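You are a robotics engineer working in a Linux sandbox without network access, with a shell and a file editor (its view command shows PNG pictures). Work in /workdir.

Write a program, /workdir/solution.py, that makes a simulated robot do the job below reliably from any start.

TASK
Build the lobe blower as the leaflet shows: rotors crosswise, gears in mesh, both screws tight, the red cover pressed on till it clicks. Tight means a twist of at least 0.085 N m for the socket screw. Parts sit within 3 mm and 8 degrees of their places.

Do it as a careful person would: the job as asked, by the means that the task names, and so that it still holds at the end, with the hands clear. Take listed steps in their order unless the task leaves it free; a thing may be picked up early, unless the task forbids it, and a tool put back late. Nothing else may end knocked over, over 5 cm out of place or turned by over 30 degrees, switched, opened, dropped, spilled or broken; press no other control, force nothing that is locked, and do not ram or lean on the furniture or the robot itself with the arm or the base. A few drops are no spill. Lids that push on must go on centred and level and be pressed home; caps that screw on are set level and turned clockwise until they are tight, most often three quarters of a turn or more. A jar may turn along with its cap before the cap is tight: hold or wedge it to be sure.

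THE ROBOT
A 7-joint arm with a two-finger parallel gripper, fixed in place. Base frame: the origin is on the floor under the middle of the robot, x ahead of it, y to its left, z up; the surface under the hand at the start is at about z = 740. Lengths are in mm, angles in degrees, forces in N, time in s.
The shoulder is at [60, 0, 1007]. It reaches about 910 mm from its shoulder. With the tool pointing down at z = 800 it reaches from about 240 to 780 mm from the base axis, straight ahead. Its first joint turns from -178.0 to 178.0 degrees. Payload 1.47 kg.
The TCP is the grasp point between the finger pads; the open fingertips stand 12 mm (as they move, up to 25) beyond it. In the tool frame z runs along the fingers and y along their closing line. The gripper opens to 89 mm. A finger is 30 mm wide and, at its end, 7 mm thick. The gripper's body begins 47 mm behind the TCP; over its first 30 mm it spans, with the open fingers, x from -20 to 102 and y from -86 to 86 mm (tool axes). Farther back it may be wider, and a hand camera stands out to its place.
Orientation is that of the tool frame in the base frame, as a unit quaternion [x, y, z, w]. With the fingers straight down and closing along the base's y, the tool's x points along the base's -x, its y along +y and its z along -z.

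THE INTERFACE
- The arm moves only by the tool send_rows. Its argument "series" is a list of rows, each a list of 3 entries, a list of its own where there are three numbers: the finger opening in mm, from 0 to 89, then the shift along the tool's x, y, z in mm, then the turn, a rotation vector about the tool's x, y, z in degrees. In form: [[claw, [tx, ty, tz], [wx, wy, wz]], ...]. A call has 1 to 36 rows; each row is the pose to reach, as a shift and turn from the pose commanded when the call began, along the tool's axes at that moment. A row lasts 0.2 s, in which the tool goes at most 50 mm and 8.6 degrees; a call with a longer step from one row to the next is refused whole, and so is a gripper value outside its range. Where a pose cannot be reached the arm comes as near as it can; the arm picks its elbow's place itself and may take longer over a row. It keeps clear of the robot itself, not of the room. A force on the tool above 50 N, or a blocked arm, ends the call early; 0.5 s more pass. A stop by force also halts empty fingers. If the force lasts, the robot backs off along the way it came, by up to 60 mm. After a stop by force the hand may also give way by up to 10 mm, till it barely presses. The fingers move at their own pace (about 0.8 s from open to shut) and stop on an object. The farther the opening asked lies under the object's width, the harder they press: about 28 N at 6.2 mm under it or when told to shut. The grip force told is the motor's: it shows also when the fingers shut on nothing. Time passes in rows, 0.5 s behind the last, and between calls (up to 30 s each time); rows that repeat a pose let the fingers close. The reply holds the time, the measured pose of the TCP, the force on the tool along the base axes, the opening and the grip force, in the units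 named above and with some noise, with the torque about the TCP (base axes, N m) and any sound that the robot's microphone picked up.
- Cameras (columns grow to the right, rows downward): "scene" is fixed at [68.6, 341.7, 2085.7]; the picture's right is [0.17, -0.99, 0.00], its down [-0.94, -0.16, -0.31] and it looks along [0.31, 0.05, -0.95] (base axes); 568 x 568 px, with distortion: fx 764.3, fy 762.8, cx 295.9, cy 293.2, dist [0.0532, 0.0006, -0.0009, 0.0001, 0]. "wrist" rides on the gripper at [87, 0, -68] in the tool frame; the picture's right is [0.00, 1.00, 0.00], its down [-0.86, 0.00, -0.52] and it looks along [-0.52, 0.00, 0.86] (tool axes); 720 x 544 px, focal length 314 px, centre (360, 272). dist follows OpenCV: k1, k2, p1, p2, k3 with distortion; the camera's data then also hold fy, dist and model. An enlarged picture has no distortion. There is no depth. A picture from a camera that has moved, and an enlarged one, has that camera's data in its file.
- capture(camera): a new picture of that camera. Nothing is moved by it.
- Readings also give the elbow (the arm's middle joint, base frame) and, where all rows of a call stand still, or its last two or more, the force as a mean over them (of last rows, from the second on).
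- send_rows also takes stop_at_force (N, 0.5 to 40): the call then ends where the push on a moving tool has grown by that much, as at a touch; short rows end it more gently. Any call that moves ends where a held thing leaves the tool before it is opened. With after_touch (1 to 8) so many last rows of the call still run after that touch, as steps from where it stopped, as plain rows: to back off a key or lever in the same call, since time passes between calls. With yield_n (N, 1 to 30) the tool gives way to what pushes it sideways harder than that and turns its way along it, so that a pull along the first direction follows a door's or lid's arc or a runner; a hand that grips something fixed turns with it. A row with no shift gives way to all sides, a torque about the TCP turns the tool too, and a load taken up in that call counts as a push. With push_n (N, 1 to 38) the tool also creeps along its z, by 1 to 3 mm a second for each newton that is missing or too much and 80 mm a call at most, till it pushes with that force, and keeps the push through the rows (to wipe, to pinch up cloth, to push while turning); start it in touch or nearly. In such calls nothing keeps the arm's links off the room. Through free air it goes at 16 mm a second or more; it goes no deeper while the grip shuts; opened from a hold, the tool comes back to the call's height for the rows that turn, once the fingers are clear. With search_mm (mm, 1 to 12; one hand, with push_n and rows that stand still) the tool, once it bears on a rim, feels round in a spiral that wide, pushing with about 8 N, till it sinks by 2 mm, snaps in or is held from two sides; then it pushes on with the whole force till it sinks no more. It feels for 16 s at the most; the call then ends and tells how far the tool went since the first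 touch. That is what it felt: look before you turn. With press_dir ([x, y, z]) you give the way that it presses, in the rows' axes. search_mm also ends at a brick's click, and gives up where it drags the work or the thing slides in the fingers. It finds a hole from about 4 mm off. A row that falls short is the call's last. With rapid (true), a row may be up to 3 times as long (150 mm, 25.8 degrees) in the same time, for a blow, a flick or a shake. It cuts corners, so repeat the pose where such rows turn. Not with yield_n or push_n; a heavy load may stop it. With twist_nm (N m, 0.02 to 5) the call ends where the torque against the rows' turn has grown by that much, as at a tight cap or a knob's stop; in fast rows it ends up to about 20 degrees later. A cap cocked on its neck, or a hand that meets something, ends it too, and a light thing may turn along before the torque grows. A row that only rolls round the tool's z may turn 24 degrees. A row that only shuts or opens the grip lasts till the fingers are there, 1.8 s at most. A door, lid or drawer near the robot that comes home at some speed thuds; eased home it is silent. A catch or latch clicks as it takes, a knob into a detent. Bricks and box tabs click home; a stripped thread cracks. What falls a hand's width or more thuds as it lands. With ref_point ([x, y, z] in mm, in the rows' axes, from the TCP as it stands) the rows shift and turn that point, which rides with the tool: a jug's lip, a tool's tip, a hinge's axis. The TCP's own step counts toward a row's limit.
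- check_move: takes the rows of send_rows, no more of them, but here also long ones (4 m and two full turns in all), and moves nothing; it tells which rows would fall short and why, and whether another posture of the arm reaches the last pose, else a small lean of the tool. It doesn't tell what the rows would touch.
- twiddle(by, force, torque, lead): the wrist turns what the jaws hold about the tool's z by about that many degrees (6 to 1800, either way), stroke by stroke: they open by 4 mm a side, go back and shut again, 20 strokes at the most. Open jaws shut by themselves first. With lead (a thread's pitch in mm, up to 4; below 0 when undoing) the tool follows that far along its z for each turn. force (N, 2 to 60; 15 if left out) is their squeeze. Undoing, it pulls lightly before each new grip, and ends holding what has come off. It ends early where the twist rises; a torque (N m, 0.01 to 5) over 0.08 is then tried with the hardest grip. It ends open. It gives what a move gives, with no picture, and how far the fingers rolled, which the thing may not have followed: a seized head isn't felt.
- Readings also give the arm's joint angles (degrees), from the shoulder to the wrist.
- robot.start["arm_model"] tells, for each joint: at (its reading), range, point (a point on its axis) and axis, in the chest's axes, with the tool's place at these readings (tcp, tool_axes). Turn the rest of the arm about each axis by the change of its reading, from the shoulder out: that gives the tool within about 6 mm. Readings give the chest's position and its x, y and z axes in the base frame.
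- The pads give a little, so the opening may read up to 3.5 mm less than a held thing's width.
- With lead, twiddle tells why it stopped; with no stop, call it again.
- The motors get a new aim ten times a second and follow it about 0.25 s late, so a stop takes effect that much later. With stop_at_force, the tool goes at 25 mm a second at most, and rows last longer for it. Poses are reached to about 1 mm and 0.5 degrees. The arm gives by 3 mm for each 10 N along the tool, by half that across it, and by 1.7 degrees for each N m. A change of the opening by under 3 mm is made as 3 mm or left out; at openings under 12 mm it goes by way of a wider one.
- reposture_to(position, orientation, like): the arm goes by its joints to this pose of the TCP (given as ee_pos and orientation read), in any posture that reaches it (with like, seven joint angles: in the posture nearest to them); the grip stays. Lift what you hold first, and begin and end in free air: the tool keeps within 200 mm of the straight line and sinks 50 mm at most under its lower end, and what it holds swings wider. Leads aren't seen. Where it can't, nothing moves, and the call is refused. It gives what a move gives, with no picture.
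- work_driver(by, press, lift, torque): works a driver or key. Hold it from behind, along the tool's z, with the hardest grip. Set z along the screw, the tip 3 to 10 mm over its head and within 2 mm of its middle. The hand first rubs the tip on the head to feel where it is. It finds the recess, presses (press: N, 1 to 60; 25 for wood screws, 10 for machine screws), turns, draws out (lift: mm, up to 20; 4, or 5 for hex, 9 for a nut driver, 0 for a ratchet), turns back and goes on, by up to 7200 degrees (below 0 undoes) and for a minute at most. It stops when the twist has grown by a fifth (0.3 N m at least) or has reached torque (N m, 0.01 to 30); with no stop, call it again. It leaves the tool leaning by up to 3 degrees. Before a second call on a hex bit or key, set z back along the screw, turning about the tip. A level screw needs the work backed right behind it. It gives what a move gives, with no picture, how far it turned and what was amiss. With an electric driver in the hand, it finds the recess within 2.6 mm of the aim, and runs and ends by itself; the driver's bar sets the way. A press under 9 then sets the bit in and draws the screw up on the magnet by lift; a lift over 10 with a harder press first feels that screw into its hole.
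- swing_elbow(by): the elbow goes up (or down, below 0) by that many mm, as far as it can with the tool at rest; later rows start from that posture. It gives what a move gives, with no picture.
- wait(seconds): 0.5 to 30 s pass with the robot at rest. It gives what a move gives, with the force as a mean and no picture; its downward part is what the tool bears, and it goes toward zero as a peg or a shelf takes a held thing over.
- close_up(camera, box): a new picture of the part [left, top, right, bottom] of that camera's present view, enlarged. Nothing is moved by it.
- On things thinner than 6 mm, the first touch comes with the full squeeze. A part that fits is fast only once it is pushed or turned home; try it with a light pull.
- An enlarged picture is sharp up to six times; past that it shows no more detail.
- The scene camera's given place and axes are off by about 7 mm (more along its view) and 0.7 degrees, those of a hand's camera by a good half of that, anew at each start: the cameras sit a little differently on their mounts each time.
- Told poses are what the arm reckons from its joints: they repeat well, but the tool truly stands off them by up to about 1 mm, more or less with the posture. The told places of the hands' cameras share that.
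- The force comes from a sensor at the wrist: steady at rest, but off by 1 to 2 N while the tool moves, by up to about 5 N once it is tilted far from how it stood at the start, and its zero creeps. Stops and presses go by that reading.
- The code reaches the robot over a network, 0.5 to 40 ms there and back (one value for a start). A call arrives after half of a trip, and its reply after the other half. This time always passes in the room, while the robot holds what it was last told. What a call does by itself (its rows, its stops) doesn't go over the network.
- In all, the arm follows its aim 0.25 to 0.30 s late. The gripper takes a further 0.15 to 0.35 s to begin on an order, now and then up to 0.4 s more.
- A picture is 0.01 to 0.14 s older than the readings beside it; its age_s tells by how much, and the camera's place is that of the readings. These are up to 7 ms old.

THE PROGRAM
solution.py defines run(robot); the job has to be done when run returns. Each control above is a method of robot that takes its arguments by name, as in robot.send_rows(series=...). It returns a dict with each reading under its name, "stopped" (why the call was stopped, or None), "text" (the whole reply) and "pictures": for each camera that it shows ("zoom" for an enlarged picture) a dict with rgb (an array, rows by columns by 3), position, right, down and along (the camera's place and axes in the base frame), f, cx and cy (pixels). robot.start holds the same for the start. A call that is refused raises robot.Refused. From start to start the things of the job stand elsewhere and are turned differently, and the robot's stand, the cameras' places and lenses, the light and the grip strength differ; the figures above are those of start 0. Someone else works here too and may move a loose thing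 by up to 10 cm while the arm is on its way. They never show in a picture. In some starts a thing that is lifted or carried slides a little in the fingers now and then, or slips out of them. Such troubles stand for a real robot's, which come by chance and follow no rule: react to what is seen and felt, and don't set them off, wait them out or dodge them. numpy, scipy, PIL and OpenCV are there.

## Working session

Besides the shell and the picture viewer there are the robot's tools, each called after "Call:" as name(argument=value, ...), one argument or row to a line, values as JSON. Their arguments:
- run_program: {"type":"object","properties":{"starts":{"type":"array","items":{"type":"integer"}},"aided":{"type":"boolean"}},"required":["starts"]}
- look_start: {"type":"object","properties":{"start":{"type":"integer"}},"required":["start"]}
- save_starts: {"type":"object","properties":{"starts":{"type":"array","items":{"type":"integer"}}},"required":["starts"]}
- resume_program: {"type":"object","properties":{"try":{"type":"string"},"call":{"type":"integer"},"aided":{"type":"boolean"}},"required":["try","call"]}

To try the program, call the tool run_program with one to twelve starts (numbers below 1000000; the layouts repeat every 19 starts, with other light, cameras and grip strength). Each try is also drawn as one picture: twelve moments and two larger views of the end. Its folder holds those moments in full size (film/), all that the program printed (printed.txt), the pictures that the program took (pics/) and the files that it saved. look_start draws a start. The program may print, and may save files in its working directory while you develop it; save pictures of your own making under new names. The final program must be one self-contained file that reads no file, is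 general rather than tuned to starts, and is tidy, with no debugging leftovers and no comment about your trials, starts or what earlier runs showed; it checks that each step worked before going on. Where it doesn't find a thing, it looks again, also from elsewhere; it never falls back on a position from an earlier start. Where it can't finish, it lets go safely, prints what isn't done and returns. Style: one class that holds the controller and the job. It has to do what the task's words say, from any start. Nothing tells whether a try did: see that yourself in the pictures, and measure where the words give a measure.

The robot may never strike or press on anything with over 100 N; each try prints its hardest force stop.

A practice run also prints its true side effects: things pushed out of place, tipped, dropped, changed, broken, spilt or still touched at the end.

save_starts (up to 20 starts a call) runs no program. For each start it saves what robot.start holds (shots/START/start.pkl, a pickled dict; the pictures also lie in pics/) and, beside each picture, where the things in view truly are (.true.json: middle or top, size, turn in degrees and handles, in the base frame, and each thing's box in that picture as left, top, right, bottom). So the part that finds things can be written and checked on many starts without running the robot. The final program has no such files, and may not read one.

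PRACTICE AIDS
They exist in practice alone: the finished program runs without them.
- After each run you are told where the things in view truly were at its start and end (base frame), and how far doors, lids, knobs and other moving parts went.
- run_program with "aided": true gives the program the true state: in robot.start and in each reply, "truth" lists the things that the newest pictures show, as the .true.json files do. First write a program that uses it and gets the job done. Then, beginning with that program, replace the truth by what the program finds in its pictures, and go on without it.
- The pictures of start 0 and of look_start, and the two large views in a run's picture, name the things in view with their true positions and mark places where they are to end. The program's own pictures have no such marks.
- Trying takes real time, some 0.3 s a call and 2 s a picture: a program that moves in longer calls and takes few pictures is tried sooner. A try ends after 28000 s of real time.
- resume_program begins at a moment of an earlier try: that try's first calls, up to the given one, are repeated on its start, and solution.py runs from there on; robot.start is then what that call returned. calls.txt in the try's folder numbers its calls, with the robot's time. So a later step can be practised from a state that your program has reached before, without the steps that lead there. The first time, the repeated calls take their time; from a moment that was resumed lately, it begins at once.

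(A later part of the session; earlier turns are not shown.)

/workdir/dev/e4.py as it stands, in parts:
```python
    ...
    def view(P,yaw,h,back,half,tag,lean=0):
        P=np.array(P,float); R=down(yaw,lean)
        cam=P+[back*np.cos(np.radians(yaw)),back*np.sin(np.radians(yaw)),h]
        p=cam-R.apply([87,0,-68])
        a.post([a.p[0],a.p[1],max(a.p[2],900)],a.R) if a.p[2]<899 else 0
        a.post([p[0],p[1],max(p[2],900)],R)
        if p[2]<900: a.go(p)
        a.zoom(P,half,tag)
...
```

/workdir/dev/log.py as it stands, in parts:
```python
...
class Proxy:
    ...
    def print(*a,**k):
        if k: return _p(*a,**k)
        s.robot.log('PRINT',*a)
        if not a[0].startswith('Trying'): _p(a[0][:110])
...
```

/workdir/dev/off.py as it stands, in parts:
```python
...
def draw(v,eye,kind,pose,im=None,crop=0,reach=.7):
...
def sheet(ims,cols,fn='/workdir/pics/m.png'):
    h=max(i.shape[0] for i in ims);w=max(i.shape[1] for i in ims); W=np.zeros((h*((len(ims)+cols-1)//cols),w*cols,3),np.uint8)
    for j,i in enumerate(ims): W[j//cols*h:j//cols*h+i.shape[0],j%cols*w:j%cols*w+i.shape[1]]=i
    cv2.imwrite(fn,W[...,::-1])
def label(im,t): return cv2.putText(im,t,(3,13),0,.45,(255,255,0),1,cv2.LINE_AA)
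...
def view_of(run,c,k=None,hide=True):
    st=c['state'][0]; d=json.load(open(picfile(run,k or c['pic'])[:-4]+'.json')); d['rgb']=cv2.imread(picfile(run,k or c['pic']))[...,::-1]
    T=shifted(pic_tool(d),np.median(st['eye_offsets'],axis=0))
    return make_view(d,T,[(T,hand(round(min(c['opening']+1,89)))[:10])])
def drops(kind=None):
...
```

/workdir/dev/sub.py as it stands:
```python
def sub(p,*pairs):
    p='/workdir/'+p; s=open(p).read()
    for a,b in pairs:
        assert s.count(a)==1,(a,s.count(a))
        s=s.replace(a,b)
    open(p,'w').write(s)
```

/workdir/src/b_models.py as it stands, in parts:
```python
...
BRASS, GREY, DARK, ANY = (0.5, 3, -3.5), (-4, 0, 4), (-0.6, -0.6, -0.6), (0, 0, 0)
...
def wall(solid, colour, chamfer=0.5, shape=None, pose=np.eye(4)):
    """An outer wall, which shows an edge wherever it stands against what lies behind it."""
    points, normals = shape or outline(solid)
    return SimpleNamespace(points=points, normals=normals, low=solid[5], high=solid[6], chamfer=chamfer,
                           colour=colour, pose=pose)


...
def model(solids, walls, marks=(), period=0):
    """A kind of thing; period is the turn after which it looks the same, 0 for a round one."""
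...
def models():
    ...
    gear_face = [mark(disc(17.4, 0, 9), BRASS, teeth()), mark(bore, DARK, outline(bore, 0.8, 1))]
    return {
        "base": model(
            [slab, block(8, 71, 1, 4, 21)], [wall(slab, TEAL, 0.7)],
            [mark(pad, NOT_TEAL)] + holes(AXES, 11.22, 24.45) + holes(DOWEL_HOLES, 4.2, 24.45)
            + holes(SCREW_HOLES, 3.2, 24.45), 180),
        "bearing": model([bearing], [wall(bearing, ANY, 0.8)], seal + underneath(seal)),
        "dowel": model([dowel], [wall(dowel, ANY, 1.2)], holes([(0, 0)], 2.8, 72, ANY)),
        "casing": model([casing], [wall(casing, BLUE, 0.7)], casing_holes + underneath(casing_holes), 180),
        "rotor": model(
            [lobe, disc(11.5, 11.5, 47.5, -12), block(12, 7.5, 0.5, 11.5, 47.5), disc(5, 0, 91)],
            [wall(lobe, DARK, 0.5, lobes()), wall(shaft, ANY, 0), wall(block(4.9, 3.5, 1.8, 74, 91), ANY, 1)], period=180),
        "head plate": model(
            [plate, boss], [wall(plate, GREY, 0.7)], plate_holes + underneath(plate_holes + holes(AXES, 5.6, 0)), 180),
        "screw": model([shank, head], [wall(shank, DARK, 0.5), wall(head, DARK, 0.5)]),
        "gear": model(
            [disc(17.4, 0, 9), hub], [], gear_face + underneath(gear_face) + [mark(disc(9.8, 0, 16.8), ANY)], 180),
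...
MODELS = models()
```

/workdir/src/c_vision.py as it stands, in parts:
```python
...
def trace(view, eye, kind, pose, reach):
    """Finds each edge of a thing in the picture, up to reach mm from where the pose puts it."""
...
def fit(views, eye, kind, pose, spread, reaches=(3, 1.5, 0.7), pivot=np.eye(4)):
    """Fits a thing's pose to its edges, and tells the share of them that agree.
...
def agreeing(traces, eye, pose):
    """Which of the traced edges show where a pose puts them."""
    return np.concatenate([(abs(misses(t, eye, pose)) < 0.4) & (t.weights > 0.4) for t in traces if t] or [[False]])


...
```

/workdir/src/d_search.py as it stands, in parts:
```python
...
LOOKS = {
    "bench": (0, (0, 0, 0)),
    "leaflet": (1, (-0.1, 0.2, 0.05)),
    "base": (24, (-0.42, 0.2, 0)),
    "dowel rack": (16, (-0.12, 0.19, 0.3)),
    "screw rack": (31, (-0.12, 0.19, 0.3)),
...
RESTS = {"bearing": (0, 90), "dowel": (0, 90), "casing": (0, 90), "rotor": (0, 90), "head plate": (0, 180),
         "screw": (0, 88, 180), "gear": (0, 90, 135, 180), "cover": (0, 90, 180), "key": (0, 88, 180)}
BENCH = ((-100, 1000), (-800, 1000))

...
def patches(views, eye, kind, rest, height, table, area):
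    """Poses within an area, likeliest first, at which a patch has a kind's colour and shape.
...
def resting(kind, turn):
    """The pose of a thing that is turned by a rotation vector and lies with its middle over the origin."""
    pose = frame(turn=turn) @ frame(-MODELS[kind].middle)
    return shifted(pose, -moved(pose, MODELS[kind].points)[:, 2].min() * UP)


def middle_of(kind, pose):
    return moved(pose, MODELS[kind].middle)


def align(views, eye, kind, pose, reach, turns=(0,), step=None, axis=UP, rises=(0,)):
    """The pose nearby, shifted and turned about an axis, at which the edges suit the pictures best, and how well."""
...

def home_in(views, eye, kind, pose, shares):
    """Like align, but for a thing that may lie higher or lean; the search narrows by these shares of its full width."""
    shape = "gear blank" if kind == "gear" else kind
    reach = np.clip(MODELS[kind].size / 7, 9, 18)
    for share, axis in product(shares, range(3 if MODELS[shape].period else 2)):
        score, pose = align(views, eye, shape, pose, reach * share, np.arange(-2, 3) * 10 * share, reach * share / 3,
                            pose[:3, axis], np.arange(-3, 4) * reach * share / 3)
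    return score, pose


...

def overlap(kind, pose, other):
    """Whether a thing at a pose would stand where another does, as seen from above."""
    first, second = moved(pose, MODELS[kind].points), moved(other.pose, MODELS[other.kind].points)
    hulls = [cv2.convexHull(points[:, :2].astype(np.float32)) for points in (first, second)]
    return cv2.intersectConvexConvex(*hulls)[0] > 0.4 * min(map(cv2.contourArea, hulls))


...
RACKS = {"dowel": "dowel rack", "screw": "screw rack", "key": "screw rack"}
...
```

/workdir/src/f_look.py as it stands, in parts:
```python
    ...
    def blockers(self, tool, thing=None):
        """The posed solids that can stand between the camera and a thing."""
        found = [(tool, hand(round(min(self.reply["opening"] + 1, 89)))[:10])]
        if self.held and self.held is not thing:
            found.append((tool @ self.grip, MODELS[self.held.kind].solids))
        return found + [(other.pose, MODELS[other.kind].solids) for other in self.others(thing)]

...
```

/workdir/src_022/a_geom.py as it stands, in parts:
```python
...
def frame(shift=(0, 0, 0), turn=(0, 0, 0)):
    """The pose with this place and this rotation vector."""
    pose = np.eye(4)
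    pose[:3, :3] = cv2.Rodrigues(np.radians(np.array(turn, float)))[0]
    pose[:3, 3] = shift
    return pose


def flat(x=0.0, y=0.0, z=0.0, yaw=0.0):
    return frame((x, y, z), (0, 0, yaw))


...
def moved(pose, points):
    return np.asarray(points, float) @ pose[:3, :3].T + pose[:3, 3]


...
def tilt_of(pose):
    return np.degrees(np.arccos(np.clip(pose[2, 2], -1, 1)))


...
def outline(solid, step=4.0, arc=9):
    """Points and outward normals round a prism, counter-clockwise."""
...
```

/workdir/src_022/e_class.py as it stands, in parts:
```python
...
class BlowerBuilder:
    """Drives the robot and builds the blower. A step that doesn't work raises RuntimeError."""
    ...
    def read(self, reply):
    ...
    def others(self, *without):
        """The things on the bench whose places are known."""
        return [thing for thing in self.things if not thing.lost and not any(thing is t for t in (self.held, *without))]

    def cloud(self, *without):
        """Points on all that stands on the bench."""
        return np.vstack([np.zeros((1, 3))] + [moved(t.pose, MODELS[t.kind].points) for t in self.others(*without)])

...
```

```bash
cd /workdir; cat dev/build.sh dev/log.py dev/off.py dev/f1.py dev/f2.py dev/x8.py; cat dev/dry.py
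```

```text
#!/bin/bash
cd /workdir; cat src/[a-g]_*.py "${@:-src/h_run.py}" > solution.py; python3 -c "import ast;ast.parse(open('solution.py').read())"


# ---- development only
import time, pickle, traceback, functools
np.set_printoptions(precision=2,suppress=True,linewidth=250)
NAMES={'blower base plate':'base','rotor casing':'casing','head plate':'head plate','sealed bearing':'bearing','dowel pin':'dowel','lobe rotor':'rotor','timing gear':'gear','socket screw':'screw','gear cover':'cover','hex key':'key'}
def xyz(T): return np.r_[T[:3,3],yaw_of(T),tilt_of(T)].round(2)
CAP=3000
LOG=open('log.txt','w',buffering=1)
class Proxy:
    def __init__(s,r): s.r=r; s.start=r.start; s.Refused=r.Refused; s.n=0; s.t=r.start.get('t',0); s.truth=[]; s.depth=0; s.pics=0; s.seen={}
    def log(s,*a): print('%5d %6.1f'%(s.n,s.t),'  '*s.depth,*a,file=LOG)
    def __getattr__(s,name):
        def call(**k):
            try: r=getattr(s.r,name)(**k)
            except s.Refused as e: s.log('REFUSED',name,e); raise
            s.n+=1; s.t=r.get('t',s.t)
            if s.t>CAP: raise KeyError('time cap')
            if name in('capture','close_up'):
                s.pics+=1; s.truth=r.get('truth') or []
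            h=re.findall(r'heard:[^\n]*',r.get('text',''))
            if h: s.log('HEARD',h)
            if r.get('stopped'): s.log('STOP',name,r['stopped'][:110],'F',r.get('wrist_force'))
            return r
        return call
def traced(name,show=lambda s,a,r:'',enter=None):
    f=getattr(BlowerBuilder,name)
    def g(s,*a,**k):
        R=s.robot; c=time.process_time()
        if enter: R.log('>',name,enter(s,a)); R.depth+=1
        try: r=f(s,*a,**k)
        except Exception as e:
            if enter: R.depth-=1
            if not getattr(e,'told',0): R.log('RAISE',name,repr(e)); e.told=1
            raise
        if enter: R.depth-=1
        t=show(s,a,r); c=time.process_time()-c
        if t: R.log(name,t,'cpu %.0f'%c if c>3 else '')
        return r
    setattr(BlowerBuilder,name,g)
def truth_of(s,t,pose=None):
    pose=t.pose if pose is None else pose; c=moved(pose,(0,0,MODELS[t.kind].height/2)); L=[x for x in s.robot.truth if NAMES.get(x['name'])==t.kind]
    if not L: return ''
    x=min(L,key=lambda x:norm(x['centre']-c)); p=MODELS[t.kind].period
    return 'TRUE d=%s dyaw=%.1f tilt=%s/%.1f z=%s'%((x['centre']-c).round(1),wrap(x['yaw']-yaw_of(pose),p) if p else 0,x['tilt'],tilt_of(pose),np.array(x['foot_top_z'])-740)
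_fit=fit; AG=[]
def fit(*a,**k):
    r=_fit(*a,**k); AG.append(round(float(r[1]),2)); return r
def ag():
    r=AG[-3:]; AG.clear(); return r
def slip(s):
    g=getattr(s,'g0',s.grip); return '%s %s'%((s.grip[:3,3]-g[:3,3]).round(1),turn_of(s.grip@inv(g)).round(1))
_mg=BlowerBuilder.measure_grip
def mg(s): s.g0=s.grip.copy(); return _mg(s)
BlowerBuilder.measure_grip=mg
def dump(s,fn):
    pickle.dump(({k:v for k,v in s.__dict__.items() if k not in('robot','reply','overview')}),open(fn,'wb'))
traced('survey',lambda s,a,r:'\n'+'\n'.join('      %s %s %s'%(t.kind,xyz(t.pose),'LOST'*t.lost) for t in s.things),lambda s,a:'')
traced('calibrate',lambda s,a,r:'%s %s base %s'%(s.eye[:3,3]-EYE[:3,3],turn_of(s.eye@inv(EYE)),xyz(s.base.pose))+truth_of(s,s.base))
traced('spot',lambda s,a,r:'%s %s pic %d %s %s %s'%(a[0].kind,r,s.robot.pics,ag(),xyz(a[0].pose),truth_of(s,a[0])))
traced('measure_grip',lambda s,a,r:'%s pic %d %s %s op %s %s'%(r,s.robot.pics,ag(),slip(s),s.reply['opening'],truth_of(s,s.held,s.tool@s.grip)))
traced('standing',lambda s,a,r:'%s %s pic %d %s %s'%(a[0].kind,round(r,1),s.robot.pics,ag(),truth_of(s,a[0],s.base.pose@a[1])))
traced('choose_grasp',lambda s,a,r:'%s %s lean %s fits %s r %.0f'%(a[0].kind,r,tilt_of(GRASPS[a[0].kind][r[0]].grip@FINGERS_DOWN).round(),GRASPS[a[0].kind][r[0]].fits,polar(a[0].pose)[1]))
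traced('press',lambda s,a,r:'z %.1f short %.1f F %s/%.0f op %s'%(moved(s.tool,s.working_point())[2]-s.table,r,(s.wrench-a[2])[:3].round(1),a[1],s.reply['opening']))
traced('turn_key',lambda s,a,r:'%s z %.1f F %s M %.0f'%(a[0],s.held.pose[2,3]-s.table,s.wrench[:3],r))
traced('roll',lambda s,a,r:'yaw %.0f stopped %s op %s'%(yaw_of(s.tool),r,s.reply['opening']) if s.opening==0 else '')
for n in('find','park','run_down','press_home','tighten','install','put_back','back_off','draw_near','withdraw','review'):
    traced(n,enter=lambda s,a:getattr(a[0],'kind','') if a else '')
for n in('travel','grasp','fetch','lower','hover','read'): traced(n)
import copy
CTX=open('ctx.pkl','wb')
def keep(name):
    f=getattr(BlowerBuilder,name)
    def g(s,*a,**k):
        st=copy.deepcopy(({k:v for k,v in s.__dict__.items() if k not in('robot','reply','overview')},a,k)); op=s.reply['opening']; n=s.robot.pics; r=None
        try: r=f(s,*a,**k); return r
        finally: pickle.dump(dict(name=name,state=st,opening=op,pic=n+1,last=s.robot.pics,truth=s.robot.truth,result=r,call=s.robot.n,grip=s.grip),CTX); CTX.flush()
    setattr(BlowerBuilder,name,g)
for n in('spot','measure_grip','standing','find'): keep(n)
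def run(robot):
    s=BlowerBuilder(Proxy(robot))
    global print
    import builtins; _p=builtins.print
    def print(*a,**k):
        if k: return _p(*a,**k)
        s.robot.log('PRINT',*a)
        if not a[0].startswith('Trying'): _p(a[0][:110])
    try: s.build()
    except Exception: traceback.print_exc(file=LOG); print('CRASH',traceback.format_exc()[-400:])
    s.robot.log('END cpu',round(time.process_time()),'pics',s.robot.pics); dump(s,'end.pkl')
"""offline helpers"""
import sys,glob,json,time,pickle,os
for _f in ('a_geom','b_models','c_vision','d_search'):
    if os.path.exists(f'/workdir/src/{_f}.py'): exec(compile(open(f'/workdir/src/{_f}.py').read(),_f,'exec'))
np.set_printoptions(precision=2,suppress=True,linewidth=200)
NAMES={'blower base plate':'base','rotor casing':'casing','head plate':'head plate','sealed bearing':'bearing','dowel pin':'dowel','lobe rotor':'rotor','timing gear':'gear','socket screw':'screw','gear cover':'cover'}
def truth_things(L):
    return [(NAMES[t['name']],flat(t['centre'][0],t['centre'][1],t['foot_top_z'][0],t['yaw'])) for t in L if t['name'] in NAMES]
def pic_tool(d,off=0):
    C=np.eye(4); u,_,vt=np.linalg.svd(np.array([d['right'],d['down'],d['along']]).T); C[:3,:3]=u@vt; C[:3,3]=np.array(d['position'])-off
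    return C@inv(EYE)
def load(f,off=0,opening=89):
    d=json.load(open(f[:-4]+'.json')); d['rgb']=cv2.imread(f)[...,::-1]; T=pic_tool(d,off)
    return make_view(d,T,[(T,hand(opening)[:10])])
def rgb_of(v): return np.clip(np.exp(v.log)-20,0,255).astype(np.uint8)
def draw(v,eye,kind,pose,im=None,crop=0,reach=.7):
    im=rgb_of(v).copy() if im is None else im; t=trace(v,eye,kind,pose,reach)
    if t:
        uv=project(v,inv(pose)@v.tool@eye,t.points); ok=(abs(misses(t,eye,pose))<.4)&(t.weights>.4)
        for p,o in zip(uv,ok): cv2.circle(im,tuple(np.round(p*16).astype(int)),24,(0,255,0) if o else (255,0,255),-1,cv2.LINE_AA,4)
    if crop:
        uv=project(v,inv(pose)@v.tool@eye,corners(MODELS[kind].solids).reshape(-1,3)); c=(uv.min(0)+uv.max(0))/2; h=min(np.ptp(uv,axis=0).max()*.55+4,400)
        k=crop/(2*h); im=cv2.warpAffine(im,np.array([[k,0,crop/2-k*c[0]],[0,k,crop/2-k*c[1]]]),(crop,crop),flags=cv2.INTER_AREA)
    return im
def sheet(ims,cols,fn='/workdir/pics/m.png'):
    h=max(i.shape[0] for i in ims);w=max(i.shape[1] for i in ims); W=np.zeros((h*((len(ims)+cols-1)//cols),w*cols,3),np.uint8)
    for j,i in enumerate(ims): W[j//cols*h:j//cols*h+i.shape[0],j%cols*w:j%cols*w+i.shape[1]]=i
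    cv2.imwrite(fn,W[...,::-1])
def label(im,t): return cv2.putText(im,t,(3,13),0,.45,(255,255,0),1,cv2.LINE_AA)
def xyz(T): return np.r_[T[:3,3],yaw_of(T),tilt_of(T)]
def layout(i):
    T={}
    for f in glob.glob(f'/workdir/shots/{i}/pics/*.true.json'):
        d=json.load(open(f)); d=d if isinstance(d,list) else d['things']
        for t in d: T[(t['name'],tuple(t['centre']))]=t
    return truth_things(T.values())
def ctx(run):
    f=open(f'/workdir/runs/{run}/ctx.pkl','rb'); L=[]
    try:
        while 1: L.append(pickle.load(f))
    except EOFError: pass
    return L
def picfile(run,k):
    L=[f for f in sorted(glob.glob(f'/workdir/runs/{run}/pics/*.png'),key=lambda f:int(f.split('/')[-1].split('_')[0])) if not f.split('/')[-1].startswith('000')]
    return L[k-1]
def view_of(run,c,k=None,hide=True):
    st=c['state'][0]; d=json.load(open(picfile(run,k or c['pic'])[:-4]+'.json')); d['rgb']=cv2.imread(picfile(run,k or c['pic']))[...,::-1]
    T=shifted(pic_tool(d),np.median(st['eye_offsets'],axis=0))
    return make_view(d,T,[(T,hand(round(min(c['opening']+1,89)))[:10])])
def drops(kind=None):
    out=[]
    for run in sorted(os.path.basename(f) for f in glob.glob('/workdir/runs/023_*')):
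        f=open(f'/workdir/runs/{run}/drops.pkl','rb'); pickle.load(f)
        try:
            while 1:
                d=pickle.load(f); d['run']=run
                if kind is None or d['kind'] in kind: out.append(d)
        except EOFError: pass
    return out
import os; os.environ['OMP_NUM_THREADS']='1'; os.environ['OPENBLAS_NUM_THREADS']='1'
exec(open('dev/off.py').read()); cv2.setNumThreads(1)
exec(compile(''.join(open(f).read() for f in sorted(glob.glob('src/[e-g]_*.py'))),'cls','exec'))
def setup(d):
    b=BlowerBuilder.__new__(BlowerBuilder); b.__dict__.update(d['state']); b.reply={'opening':89}; c=dict(state=[d['state']],opening=88)
    def V(ks):
        L=[view_of(d['run'],c,k) for k in ks]
        for v in L: v.hidden=b.blockers(v.tool)
        return L
    return b,V(d['wide']),V(d['close'])
def up(p): return tilt_of(p)
if __name__=='__main__':
  for d in drops(sys.argv[1:]):
    b,W,C=setup(d); k=d['kind']; t=time.process_time(); area=[(c-200,c+200) for c in d['place'][:2]]
    S=strays(W,b.eye,k,b.table,area,b.others()); t1=time.process_time()-t
    c=np.array(d['true']['centre']) if d['true'] else d['centre']; mid=lambda p: moved(p,(0,0,MODELS[k].height/2)) if k!='key' else moved(p,(0,0,100))
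    near=[i for i,s in enumerate(S) if norm((mid(s.pose)-c)[:2])<20+MODELS[k].size/10]
    places=[]
    for s in S[:near[0] if near else 99]:
        if all(norm(mid(s.pose)-p)>30 for p in places): places.append(mid(s.pose))
    R=sorted((make_out(C,b.eye,k,S[i].pose) for i in near[:6]),key=lambda r:-r.evidence)
    print(k,d['run'][9:],'true tilt',d['true'] and d['true']['tilt'],'rank',len(places) if near else None,'merit %.2f/%.2f'%(S[near[0]].merit if near else 0,max([s.merit for i,s in enumerate(S) if i not in near]+[0])),
      '|',' '.join('%.0f:%.0f(%.2f)'%(up(r.pose),r.evidence,r.agree) for r in R[:4]),'| err',(mid(R[0].pose)-c).round(0) if R else '','cpu %.0f %.0f'%(t1,time.process_time()-t-t1),flush=True)
import sys; A=sys.argv[1:]; __name__='x'
exec(open('dev/f1.py').read()); ims=[]
for a in A:
    k,r=a.split(':'); d=[d for d in drops([k]) if d['run']=='023_start'+r][0]; b,W,C=setup(d); t=d['true']
    best=None
    for yaw in range(0,360,6):
        p=flat(*t['centre'][:2],b.table,yaw)@resting(k,(88 if k=='screw' else 90,0,0)); p=shifted(p,(np.array(t['centre'])-moved(p,(0,0,MODELS[k].height/2)))*(1,1,0))
        s,p=align(C,b.eye,k,p,2,step=1)
        if best is None or s>best[0]: best=(s,p)
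    p,a=fit(C,b.eye,k,best[1],(2,2,.2,1,1,3),pivot=inv(best[1])@flat(*middle_of(k,best[1]))); print(k,r,round(a,2))
    ims+=[draw(v,b.eye,k,p,crop=330) for v in C[:2]]
sheet(ims,4)

def run(robot):
    s=BlowerBuilder(Proxy(robot)); R=s.robot; rng=np.random.default_rng(int(abs(robot.start['pictures']['wrist']['rgb'].astype(int).sum()))); OUT=open('drops.pkl','wb')
    try: s.survey()
    except Exception: traceback.print_exc(file=LOG); return
    pickle.dump(dict(kind='overview',last=R.pics,n=len(s.overview)),OUT)
    for kind in rng.permutation(['gear','cover','head plate','casing','key','rotor','screw','dowel','bearing']):
        try:
            part=min((t for t in s.others() if t.kind==kind),key=lambda t:polar(t.pose)[1]+rng.uniform(0,150))
            s.opening=89.; s.fetch(part,[flat(*from_polar(polar(part.pose)[0],520,800,0)[:3,3])])
            goal=s.above(shifted(s.tool,(s.base.pose[:3,3]-s.tool[:3,3])*(1,1,0)*rng.uniform(.1,.8)),s.load())
            lean=rng.choice([0,0,30,55,80]) if kind in('gear','cover','head plate','casing','bearing') else rng.choice([0,15])
            az,r,z=polar(goal)[:3]
            for _ in range(20):
                a=rng.uniform(0,360); g=from_polar(az,min(r,660),z,polar(goal)[3],*(lean*heading(a)[:2])); g=s.above(g,s.load()); route=s.route(s.tool,g,s.load()) if posture(g) else None
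                if route: break
            if not route: route=[s.tool]*3
            k=max(len(route)-4,1); s.send(route[:k]); place=s.held.pose[:3,3].copy(); s.held=None; s.opening=min(s.width+25,89.); s.send(route[k:]+route[-1:]*4)
            place=moved(s.tool,(0,0,0))
        except (RuntimeError,R.Refused,ValueError) as e:
            R.log('SKIP',kind,e)
            if not part.lost:
                if s.held: s.held=None; s.set_opening(89); part.lost=True
                s.back_off(); continue
            place=part.pose[:3,3].copy(); lean=-1
        try:
            part.lost=True; part.pose=flat(*place[:2],s.table); s.opening=89.; s.back_off(); views=[]; first=R.pics+1; seen=[]
            for spin in (-100, 0, 100):
                for pose in islice(s.vantages(part.pose[:3,3], 250, (spin, spin + 30, spin - 30)), 1):
                    s.travel(pose); views.append(s.picture()); seen+=R.truth
            wide=list(range(first,R.pics+1))
            if kind=='key':
                g=np.stack(np.meshgrid(np.arange(-200,200,3.)+place[0],np.arange(-200,200,3.)+place[1],[s.table+12]),-1)[:,:,0]
                L=cv2.blur(likeness(views,s.eye,'key',g),(7,7)); c=g.reshape(-1,3)[L.argmax()]; true=None; size=150
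            else:
                L=[x for x in seen if NAMES.get(x['name'])==kind and all(norm(np.array(x['centre'][:2])-t.pose[:2,3])>8 for t in s.others() if t.kind==kind)]
                true=min(L,key=lambda x:norm(np.array(x['centre'])-place)) if L else None
                if true is None: R.log('GONE',kind); continue
                c=np.array(true['centre']); size=MODELS[kind].size
            c=c+np.r_[rng.normal(0,3,2),0]; first=R.pics+1; seen=[]
            for spin in (100, 0, -100):
                for pose in islice(s.vantages(c, 150, (spin, spin + 30, spin - 30)), 1):
                    s.travel(pose); s.picture(np.array([c+(size/2+15)*heading(a) for a in range(0,360,45)]),part); seen+=R.truth
            R.log('DROP',kind,lean,true)
            pickle.dump(dict(kind=kind,lean=lean,place=place,centre=c,true=true,seen=seen,wide=wide,close=list(range(first,R.pics+1)),index=[t is part for t in s.things].index(True),state={k:v for k,v in s.__dict__.items() if k not in('robot','reply','overview')}),OUT); OUT.flush()
        except (RuntimeError,R.Refused) as e: R.log('SKIP2',kind,e)
    R.log('END')
import sys,os,pickle,glob,json,time
os.environ['OMP_NUM_THREADS']='1'; os.environ['OPENBLAS_NUM_THREADS']='1'
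exec(open('dev/off.py').read())
exec(compile(''.join(open(f).read() for f in sorted(glob.glob('src/[e-g]_*.py'))),'cls','exec'))
def racks(T):
    d=[p for k,p in T if k=='dowel']; c=[p for k,p in T if k=='screw']; mid=lambda x:(x[0][:3,3]+x[1][:3,3])/2*[1,1,0]+[0,0,740]; y=yaw_of(d[0])
    R=flat(*mid(c),y)@flat(35)
    return [('dowel rack',flat(*mid(d),y)@flat(-70)),('screw rack',R),('key',R@flat(50,0,5,90))]
class Fake:
    class Refused(Exception): pass
    def __init__(s,i):
        s.start=pickle.load(open(f'shots/{i}/start.pkl','rb')); s.T=frame(s.start['ee_pos'],Rotation.from_quat(s.start['orientation']).as_rotvec(degrees=True)); s.op=89; s.t=0; s.b=None; s.bad=0
    def rep(s,stop=None):
        return {'ee_pos':s.T[:3,3],'orientation':Rotation.from_matrix(s.T[:3,:3]).as_quat(),'wrist_force':[0,0,0],'wrist_torque':[0,0,0],'opening':s.op,'stopped':stop,'text':'heard: snap','joint angles':[0]*7,'t':s.t}
    def send_rows(s,series,**k):
        assert 1<=len(series)<=36; A=s.T; P=A
        for c,t,w in series:
            Q=A@frame(t,w); d,a=apart(P,Q); r=turn_of(inv(P)@Q)
            assert d<=50 and (a<=8.6 or a<=24 and norm(r[:2])<.05 and d<1.5),(d,a,r)
            if not posture(Q): s.bad+=1
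            P=Q
        s.T=P; s.t+=.2*len(series)+.5; s.op=series[-1][0] or s.b.want
        return s.rep()
    def reposture_to(s,position,orientation,like): s.T=frame(position,Rotation.from_quat(orientation).as_rotvec(degrees=True)); return s.rep()
class B(BlowerBuilder):
    def survey(s):
        T=layout(s.i); T+=racks(T)
        s.things=[SimpleNamespace(kind=k,pose=p,home=p,lost=False,seat=None,failed=[]) for k,p in T]; s.base=s.the('base'); s.want=10
        if s.i in LEAF: s.things.append(SimpleNamespace(kind='leaflet',pose=LEAF[s.i],home=None,lost=False,seat=None,failed=[]))
        s.repose(from_polar(0,500,1080,90))
    def spot(s,t,reach=8): return True
    def measure_grip(s): return True
    def sits(s,p): p.pose=s.base.pose@p.seat; return True
    def grasp(s,part,index):
        g=GRASPS[part.kind][index]; s.want=g.width; s.notes.append('%s%s%s'%(part.kind[:3],round(tilt_of(g.grip@FINGERS_DOWN)) or '','' if g.fits else '!')); super().grasp(part,index)
    def run_down(s,p): s.want=10; super().run_down(p)
    def press(s,goal,force,tare,step=2):
        s.straight(shifted(goal,UP*(3 if s.held and s.held.kind=='key' and step==1.5 else .9))); return .9
    def turn_key(s,a):
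        super().turn_key(a); s.k=getattr(s,'k',0)+1 if a<0 else 0
        return 200*(s.k>12)
    def park(s): s.notes.append('park'); super().park()
    def draw_near(s):
        p=s.base.pose; super().draw_near()
        if apart(p,s.base.pose)[0]>1: s.notes.append('slide%.0f'%apart(p,s.base.pose)[0])
def likeness(views,eye,kind,points): return np.ones(points.shape[:-1])
LEAF={}
for i in map(int,sys.argv[1:]):
    t=time.process_time(); R=Fake(i); b=B(R); R.b=b; b.i=i; b.notes=[]; print('L',i,end=' '); b.build(); print('   ',*b.notes,'sim %.0f cpu %.0f bad %d'%(R.t,time.process_time()-t,R.bad),flush=True)
```

```bash
cd /workdir; cat dev/sub.py; nproc; cat > dev/q1.py <<'E'
exec(open('dev/off.py').read())
for d in sorted(drops(),key=lambda d:(d['kind'],d['lean'])):
    t=d['true']; print(d['kind'],d['run'][9:],'lean',d['lean'],t and (t['tilt'],np.round(np.array(t['foot_top_z'])-740,1).tolist()),'moved %.0f'%norm((d['centre']-d['place'])[:2]),len(d['close']))
E
python3 dev/q1.py
```

```text
def sub(p,*pairs):
    p='/workdir/'+p; s=open(p).read()
    for a,b in pairs:
        assert s.count(a)==1,(a,s.count(a))
        s=s.replace(a,b)
    open(p,'w').write(s)
2
bearing 0 lean 0 (0, [0.0, 15.0]) moved 109 3
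bearing 7 lean 0 (0, [0.0, 15.0]) moved 39 3
bearing 8 lean 0 (0, [25.0, 40.0]) moved 7 3
bearing 12 lean 30 (180, [0.0, 15.0]) moved 61 3
bearing 5 lean 30 (0, [0.0, 15.0]) moved 62 3
bearing 1 lean 55 (90, [-11.0, 19.0]) moved 611 3
bearing 3 lean 55 (0, [0.0, 15.0]) moved 80 3
bearing 4 lean 55 (90, [0.0, 22.0]) moved 75 3
bearing 13 lean 80 (90, [-2.0, 24.0]) moved 117 3
casing 8 lean -1 (0, [0.0, 37.0]) moved 18 3
casing 13 lean 0 (8, [0.0, 53.0]) moved 32 3
casing 7 lean 0 (0, [0.0, 37.0]) moved 126 3
casing 4 lean 30 (90, [0.0, 58.0]) moved 27 3
casing 0 lean 55 (90, [0.0, 58.0]) moved 39 3
casing 3 lean 80 (26, [0.0, 59.0]) moved 26 3
casing 5 lean 80 (26, [0.0, 59.0]) moved 36 3
cover 0 lean 0 (23, [-1.0, 67.0]) moved 4 3
cover 4 lean 0 (90, [0.0, 46.0]) moved 45 3
cover 8 lean 0 (0, [0.0, 38.0]) moved 60 3
cover 3 lean 30 (0, [0.0, 38.0]) moved 93 3
cover 7 lean 30 (0, [0.0, 38.0]) moved 113 3
cover 12 lean 55 (90, [0.0, 46.0]) moved 117 3
cover 2 lean 55 (90, [0.0, 46.0]) moved 170 3
cover 5 lean 55 (90, [0.0, 46.0]) moved 87 3
dowel 2 lean 0 (111, [-2.0, 35.0]) moved 79 3
dowel 4 lean 0 (90, [-1.0, 9.0]) moved 29 3
dowel 5 lean 0 (90, [-1.0, 9.0]) moved 67 3
dowel 7 lean 0 (69, [-2.0, 34.0]) moved 48 3
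dowel 8 lean 0 (90, [-1.0, 9.0]) moved 42 3
dowel 0 lean 15 (90, [-2.0, 10.0]) moved 34 3
dowel 12 lean 15 (90, [-1.0, 10.0]) moved 71 3
dowel 13 lean 15 (90, [-1.0, 9.0]) moved 89 3
dowel 3 lean 15 (0, [18.0, 90.0]) moved 73 3
gear 12 lean -1 (0, [0.0, 17.0]) moved 30 3
gear 7 lean 0 (10, [-1.0, 24.0]) moved 65 3
gear 8 lean 0 (0, [0.0, 17.0]) moved 31 3
gear 1 lean 30 (0, [0.0, 17.0]) moved 10 3
gear 3 lean 30 (180, [0.0, 17.0]) moved 56 3
gear 13 lean 55 (0, [0.0, 17.0]) moved 41 3
gear 4 lean 55 (0, [0.0, 17.0]) moved 127 3
gear 0 lean 80 (0, [25.0, 42.0]) moved 13 3
gear 2 lean 80 (0, [0.0, 17.0]) moved 172 3
gear 5 lean 80 (0, [0.0, 17.0]) moved 38 3
head plate 0 lean -1 (0, [0.0, 18.0]) moved 9 3
head plate 2 lean 0 (0, [0.0, 18.0]) moved 58 3
head plate 3 lean 0 (9, [0.0, 40.0]) moved 34 3
head plate 5 lean 0 (0, [0.0, 18.0]) moved 30 3
head plate 13 lean 30 (0, [0.0, 18.0]) moved 56 3
head plate 7 lean 55 (17, [0.0, 55.0]) moved 42 3
head plate 8 lean 55 (9, [0.0, 37.0]) moved 47 3
head plate 12 lean 80 (167, [-4.0, 31.0]) moved 194 3
head plate 4 lean 80 (32, [-1.0, 53.0]) moved 50 3
key 0 lean 0 None moved 120 3
key 13 lean 0 None moved 141 3
key 2 lean 0 None moved 150 3
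key 5 lean 0 None moved 96 3
key 8 lean 0 None moved 95 3
key 1 lean 15 None moved 155 3
key 12 lean 15 None moved 109 3
key 3 lean 15 None moved 157 3
key 4 lean 15 None moved 39 3
key 7 lean 15 None moved 156 3
rotor 5 lean -1 (90, [0.0, 23.0]) moved 591 3
rotor 0 lean 0 (90, [-4.0, 44.0]) moved 38 3
rotor 1 lean 0 (90, [0.0, 23.0]) moved 80 3
rotor 12 lean 0 (90, [25.0, 48.0]) moved 84 3
rotor 13 lean 0 (79, [-7.0, 58.0]) moved 13 3
rotor 3 lean 0 (90, [0.0, 23.0]) moved 141 3
rotor 4 lean 0 (90, [0.0, 23.0]) moved 42 3
rotor 2 lean 15 (90, [0.0, 23.0]) moved 23 3
rotor 7 lean 15 (90, [0.0, 23.0]) moved 68 3
rotor 8 lean 15 (90, [0.0, 23.0]) moved 21 3
screw 0 lean 0 (87, [-5.0, 12.0]) moved 57 3
screw 13 lean 0 (87, [-5.0, 12.0]) moved 35 3
screw 2 lean 0 (87, [-5.0, 12.0]) moved 25 3
screw 3 lean 0 (88, [-4.0, 11.0]) moved 22 3
screw 4 lean 0 (87, [-4.0, 11.0]) moved 26 3
screw 5 lean 0 (87, [-5.0, 12.0]) moved 23 3
screw 7 lean 0 (87, [-4.0, 11.0]) moved 63 3
screw 8 lean 0 (87, [-5.0, 12.0]) moved 110 3
screw 12 lean 15 (87, [-5.0, 12.0]) moved 62 3
```

```bash
cd /workdir; cat > dev/e1.py <<'E'
exec(open('dev/sub.py').read())
sub('src/b_models.py',('''        "casing": model([casing]''','''        "grey dowel": model([dowel], [wall(dowel, GREY, 1.2, outline(dowel, arc=4))]),
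        "casing": model([casing]'''))
s=open('src/d_search.py').read()
a=s.index('def home_in'); b=s.index('def overlap')
s=s[:a]+'''def unhidden(views):
    """The same pictures with only the fingers taken to be in the way, which is quicker."""
    return [SimpleNamespace(**{**vars(view), "hidden": view.hidden[:1]}) for view in views]


def home_in(views, eye, kind, pose, shares):
    """Like align, but for a thing that may lie higher or lean; the search narrows by these shares of its full width."""
    shape = GUISES.get(kind, kind)
    reach = np.clip(MODELS[kind].size / 7, 9, 18)
    for share, axis in product(shares, range(3 if MODELS[shape].period else 2)):
        score, pose = align(views, eye, shape, pose, reach * share, np.arange(-2, 3) * 10 * share, reach * share / 3,
                            pose[:3, axis], np.arange(-3, 4) * reach * share / 3)
    return score, pose


def strays(views, eye, kind, table, area, others):
    """Where a part that fell or was moved may be within an area, however it lies, best first."""
    views, found = unhidden(views), []
    alike = [other for other in others if other.kind in (kind, "leaflet")]
    for turn, rise in product(RESTS[kind], (0, 24)):
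        rest = resting(kind, (turn, 0, 0))
        height = LOOKS[kind][0] if turn == 0 else middle_of(kind, rest)[2]
        free = ((likely, pose) for likely, pose in patches(views, eye, kind, rest, height, table + rise, area)
                if not any(overlap(kind, pose, other) for other in (alike if rise else others) if other.kind != RACKS.get(kind)))
        for likely, pose in islice(free, 3):
            level = align(views, eye, GUISES.get(kind, kind), pose, 6, (-10, -5, 0, 5, 10), 1.5)
            score, pose = max(level, home_in(views, eye, kind, pose, (1, 0.5)), key=lambda found: found[0] - 0.1 * (found is not level))
            if middle_of(kind, pose)[2] > table - 3 and not any(overlap(kind, pose, other) for other in alike):
                found.append(SimpleNamespace(kind=kind, pose=pose, merit=score * likely ** 0.25))
    return sorted(found, key=lambda stray: -stray.merit)


def make_out(views, eye, kind, guesses, floors):
    """Ways in which a part may lie near some guesses, best first: flat on one of the floors, or anyhow.

    Each comes with the share of its edges that agree with the pictures and the weight of that evidence."""
    quick, guise, size = unhidden(views), GUISES.get(kind, kind), MODELS[kind].size
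    place, starts, found = middle_of(kind, guesses[0]), [], []
    for turn, floor in product(RESTS[kind], floors):
        pose = flat(*place[:2], floor) @ resting(kind, (turn, 0, 0))
        yaws = range(0, 360 if turn % 180 else MODELS[guise].period or 1, 15 if size < 70 else 8)
        pose = align(quick, eye, guise, pose, np.clip(size / 4, 12, 24), yaws, 2)[1]
        starts.append((align(quick, eye, guise, pose, 3, np.arange(-8, 9, 2), 0.75)[1], True))
    starts += [(home_in(quick, eye, kind, pose, (0.6, 0.35, 0.2))[1], False) for pose in guesses + [pose for pose, _ in starts]]
    for pose, level in starts:
        if kind == "gear":
            pose = align(quick, eye, kind, pose, 1, range(0, 180, 4), 0.5, pose[:3, 2])[1]
        for shape in (kind, guise) if kind == "dowel" else (kind,):
            fitted = fit(views, eye, shape, pose, (2, 2, 0.3, 0.3, 0.3, 3) if level else (3, 3, 3, 4, 4, 4), (2.5, 1.2, 0.7),
                         inv(pose) @ frame(middle_of(kind, pose)))[0]
            agree = agreeing([trace(view, eye, shape, fitted, 0.7) for view in views], eye, fitted)
            if moved(fitted, MODELS[kind].points)[:, 2].min() > min(floors) - 3:
                found.append(SimpleNamespace(pose=fitted, agree=agree.mean(), level=level, shape=shape,
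                                             evidence=(agree.mean() - 0.45 + 0.05 * level) * len(agree) ** 0.5))
    return sorted(found, key=lambda way: -way.evidence)


'''+s[b:]
s=s.replace('''BENCH = ((''','''GUISES = {"gear": "gear blank", "dowel": "grey dowel"}
BENCH = ((''')
open('src/d_search.py','w').write(s)
E
python3 dev/e1.py
cat > dev/f1.py <<'E'
import os; os.environ['OMP_NUM_THREADS']='1'; os.environ['OPENBLAS_NUM_THREADS']='1'
exec(open('dev/off.py').read()); cv2.setNumThreads(1)
exec(compile(''.join(open(f).read() for f in sorted(glob.glob('src/[e-g]_*.py'))),'cls','exec'))
def setup(d):
    b=BlowerBuilder.__new__(BlowerBuilder); b.__dict__.update(d['state']); b.reply={'opening':89}; c=dict(state=[d['state']],opening=88)
    def V(ks):
        L=[view_of(d['run'],c,k) for k in ks]
        for v in L: v.hidden=b.blockers(v.tool)
        return L
    return b,V(d['wide']),V(d['close'])
def up(p): return tilt_of(p)
if __name__=='__main__':
  ims=[]
  for d in drops(sys.argv[1:]):
    b,W,C=setup(d); k=d['kind']; t=time.process_time(); area=[(c-200,c+200) for c in d['place'][:2]]
    S=strays(W,b.eye,k,b.table,area,b.others()); t1=time.process_time()-t
    c=np.array(d['true']['centre']) if d['true'] else d['centre']; mid=lambda p: moved(p,(0,0,MODELS[k].height/2)) if k!='key' else moved(p,(0,0,100))
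    near=[i for i,s in enumerate(S) if norm((mid(s.pose)-c)[:2])<20+MODELS[k].size/10]
    places=[]
    for s in S[:near[0] if near else 99]:
        if all(norm(mid(s.pose)-p)>30 for p in places): places.append(mid(s.pose))
    R=[]
    if near:
        m=middle_of(k,S[near[0]].pose); cl=b.cloud(); under=cl[norm(cl[:,:2]-m[:2],axis=1)<12,2]
        R=make_out(C,b.eye,k,[S[i].pose for i in near[:3]],[b.table]+([under.max()] if len(under) else []))
    print(k,d['run'][9:],'true tilt',d['true'] and d['true']['tilt'],'rank',len(places) if near else None,'merit %.2f/%.2f'%(S[near[0]].merit if near else 0,max([s.merit for i,s in enumerate(S) if i not in near]+[0])),
      '|',' '.join('%.0f%s%s:%.1f(%.2f)'%(up(r.pose),'L'*r.level,'g'*(r.shape!=k),r.evidence,r.agree) for r in R[:4]),'| err',(mid(R[0].pose)-c).round(1) if R else '','cpu %.0f %.0f'%(t1,time.process_time()-t-t1),flush=True)
    if R: ims+=[label(draw(v,b.eye,R[0].shape,R[0].pose,crop=230),k+d['run'][9:]) if label else 0 for v in C[:2]]
  if ims: sheet(ims,6,'/workdir/pics/f_%s.png'%sys.argv[1].replace(' ',''))
E
(timeout 560 python3 dev/f1.py dowel screw > /tmp/a.txt 2>&1 &  timeout 560 python3 dev/f1.py gear bearing > /tmp/b.txt 2>&1; wait); cat /tmp/a.txt /tmp/b.txt
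```

```text
screw 0 true tilt 87 rank 4 merit 0.44/0.81 | 88L:4.7(0.65) 87:3.7(0.65) 87:3.6(0.64) 26:-1.8(0.33) | err [ 0.   0.  -0.6] cpu 9 9
dowel 0 true tilt 90 rank 0 merit 0.73/0.48 | 90L:4.8(0.70) 91:3.5(0.66) 90Lg:3.3(0.63) 90:3.1(0.64) | err [ 0.5 -0.2 -0.2] cpu 4 4
screw 12 true tilt 87 rank 4 merit 0.26/0.54 | 87L:6.8(0.78) 86:5.7(0.77) 0L:-1.9(0.28) 22:-2.2(0.32) | err [ 0.1 -0.3 -0.6] cpu 9 4
dowel 12 true tilt 90 rank 0 merit 0.67/0.43 | 90L:6.9(0.82) 92:6.0(0.82) 88:1.3(0.53) 88:1.2(0.53) | err [ 0.4  0.2 -0.7] cpu 4 4
screw 13 true tilt 87 rank 3 merit 0.38/0.47 | 87L:5.2(0.69) 86:4.1(0.68) 0L:-2.6(0.25) 180L:-2.6(0.26) | err [ 0.1  1.  -0.2] cpu 9 4
dowel 13 true tilt 90 rank 0 merit 0.70/0.40 | 90L:7.9(0.89) 90:7.3(0.90) 90:7.3(0.90) 90Lg:2.8(0.59) | err [-0.6  0.8  0.3] cpu 4 3
dowel 2 true tilt 111 rank 0 merit 0.45/0.35 | 69:7.1(0.86) 111:6.6(0.86) 68g:4.6(0.77) 112g:4.3(0.75) | err [ 0.4  0.3 -0.6] cpu 4 6
screw 2 true tilt 87 rank 3 merit 0.41/0.77 | 88L:1.0(0.45) 8:-2.0(0.33) 1L:-2.3(0.26) 179L:-2.8(0.25) | err [0.3 0.9 0. ] cpu 9 4
dowel 3 true tilt 0 rank 3 merit 0.24/0.40 | 0L:5.0(0.68) 0:4.6(0.71) 0L:3.3(0.62) 90L:2.1(0.69) | err [ 0.3 -0.2 -0.6] cpu 4 6
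screw 3 true tilt 88 rank 1 merit 0.46/0.58 | 86:3.2(0.63) 86:3.1(0.62) 88L:0.0(0.40) 180L:-2.0(0.29) | err [ 0.4 -0.2 -0.4] cpu 9 8
dowel 4 true tilt 90 rank 0 merit 0.72/0.28 | 90L:2.9(0.58) 90Lg:2.3(0.56) 92:1.8(0.56) 88:1.4(0.53) | err [-0.9 -0.3 -1.9] cpu 3 3
screw 4 true tilt 87 rank 0 merit 0.60/0.34 | 87L:5.9(0.73) 86:5.4(0.75) 86:5.4(0.75) 86:5.3(0.75) | err [ 0.3 -0.2 -1. ] cpu 8 8
dowel 5 true tilt 90 rank 0 merit 0.78/0.44 | 90L:5.1(0.72) 90Lg:0.7(0.45) 1L:-1.5(0.31) 91g:-2.0(0.31) | err [ 0.3 -0.5 -0.8] cpu 3 3
screw 5 true tilt 87 rank 0 merit 0.46/0.43 | 86:3.7(0.66) 165:-0.9(0.39) 170:-1.3(0.38) 15:-1.5(0.33) | err [ 0.5 -0.7 -0.2] cpu 8 8
screw 7 true tilt 87 rank 0 merit 0.37/0.36 | 88L:4.5(0.66) 87:4.5(0.70) 90:0.0(0.45) 167:-2.1(0.32) | err [ 0.2  0.  -1. ] cpu 8 7
dowel 7 true tilt 69 rank 0 merit 0.56/0.44 | 83:4.8(0.82) 80:4.6(0.80) 90L:4.2(0.73) 69g:4.0(0.73) | err [-0.9 -2.6 -7.6] cpu 3 3
dowel 8 true tilt 90 rank 0 merit 0.78/0.53 | 90L:7.0(0.83) 90:6.5(0.85) 91:6.5(0.85) 90:6.4(0.84) | err [-0.4  0.1 -0.5] cpu 4 4
screw 8 true tilt 87 rank 2 merit 0.42/0.47 | 87L:5.3(0.72) 87:4.5(0.72) 87:4.4(0.72) 16:-1.3(0.37) | err [ 0.   0.6 -0.7] cpu 8 8
bearing 0 true tilt 0 rank 0 merit 0.51/0.47 | 0L:9.6(0.90) 0:8.7(0.90) 10:6.9(0.81) 90L:1.7(0.54) | err [ 0.5 -0.2  0.7] cpu 4 3
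gear 0 true tilt 0 rank 0 merit 0.61/0.19 | 0L:10.4(0.91) 1:6.5(0.77) 177:5.7(0.78) 177:5.6(0.77) | err [ 0.6 -0.3  0.6] cpu 5 14
bearing 1 true tilt 90 rank None merit 0.00/0.33 |  | err  cpu 4 0
gear 1 true tilt 0 rank 0 merit 0.50/0.31 | 1L:10.5(0.92) 1:9.7(0.93) 180L:-0.1(0.40) 90L:-0.4(0.35) | err [-0.2  0.1  0.2] cpu 5 9
gear 12 true tilt 0 rank 0 merit 0.48/0.36 | 1L:10.0(0.90) 1:8.7(0.88) 180L:1.0(0.46) 90L:-0.6(0.32) | err [0.7 0.1 0.2] cpu 6 9
bearing 12 true tilt 180 rank 0 merit 0.48/0.47 | 0L:8.8(0.86) 0:8.0(0.87) 5:6.8(0.81) 9:6.2(0.78) | err [-0.1  0.1 -0.1] cpu 4 3
bearing 13 true tilt 90 rank None merit 0.00/0.33 |  | err  cpu 4 0
gear 13 true tilt 0 rank 0 merit 0.49/0.24 | 0L:10.1(0.90) 1:9.1(0.90) 180L:0.5(0.43) 90L:-0.4(0.00) | err [-0.4  1.5  0.5] cpu 6 8
gear 2 true tilt 0 rank 0 merit 0.55/0.31 | 0L:8.9(0.84) 1:7.8(0.84) 180L:0.2(0.41) 90L:-0.6(0.34) | err [0.3 0.6 1. ] cpu 7 9
gear 3 true tilt 180 rank 0 merit 0.46/0.40 | 180L:9.6(0.96) 180:8.7(0.95) 179:8.5(0.94) 179:6.5(0.83) | err [0.5 0.  0.8] cpu 6 8
bearing 3 true tilt 0 rank 2 merit 0.42/0.47 | 0L:9.0(0.87) 12:5.9(0.76) 13:5.5(0.73) 90L:-0.8(0.35) | err [-0.2 -0.2  0.1] cpu 3 3
bearing 4 true tilt 90 rank 4 merit 0.35/0.50 | 90L:2.7(0.62) 91:2.3(0.64) 0L:-2.9(0.25) | err [-0.3 -0.5 -0.8] cpu 4 2
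gear 4 true tilt 0 rank 0 merit 0.53/0.24 | 0L:10.2(0.91) 1:9.4(0.91) 180L:0.9(0.45) 90L:-0.6(0.34) | err [ 0.3  0.4 -0.1] cpu 6 8
gear 5 true tilt 0 rank 0 merit 0.41/0.28 | 1L:8.9(0.84) 1:7.7(0.83) 180L:0.9(0.45) 135L:-1.0(0.34) | err [-0.4 -0.1  0.7] cpu 6 8
bearing 5 true tilt 0 rank 0 merit 0.52/0.38 | 0L:10.4(0.95) 0:9.4(0.94) 0:9.4(0.94) 0:9.3(0.93) | err [0.3 0.  0.5] cpu 3 3
bearing 7 true tilt 0 rank 0 merit 0.51/0.43 | 0L:10.0(0.92) 0:9.1(0.92) 11:6.4(0.79) 13:5.8(0.75) | err [ 0.4 -0.2 -0.1] cpu 3 3
gear 7 true tilt 10 rank 0 merit 0.54/0.31 | 10:9.3(0.91) 1L:1.3(0.46) 180L:0.5(0.43) 90L:0.1(0.41) | err [-0.1  0.6  0.3] cpu 6 8
bearing 8 true tilt 0 rank 0 merit 0.57/0.43 | 0L:9.4(0.89) 0:8.4(0.89) 0:8.4(0.89) 102:1.6(0.59) | err [0.4 0.3 0. ] cpu 4 4
gear 8 true tilt 0 rank 0 merit 0.48/0.33 | 1L:10.6(0.93) 1:6.1(0.75) 90L:-0.8(0.32) 180L:-0.9(0.35) | err [-0.4  0.4  0.6] cpu 5 8
```

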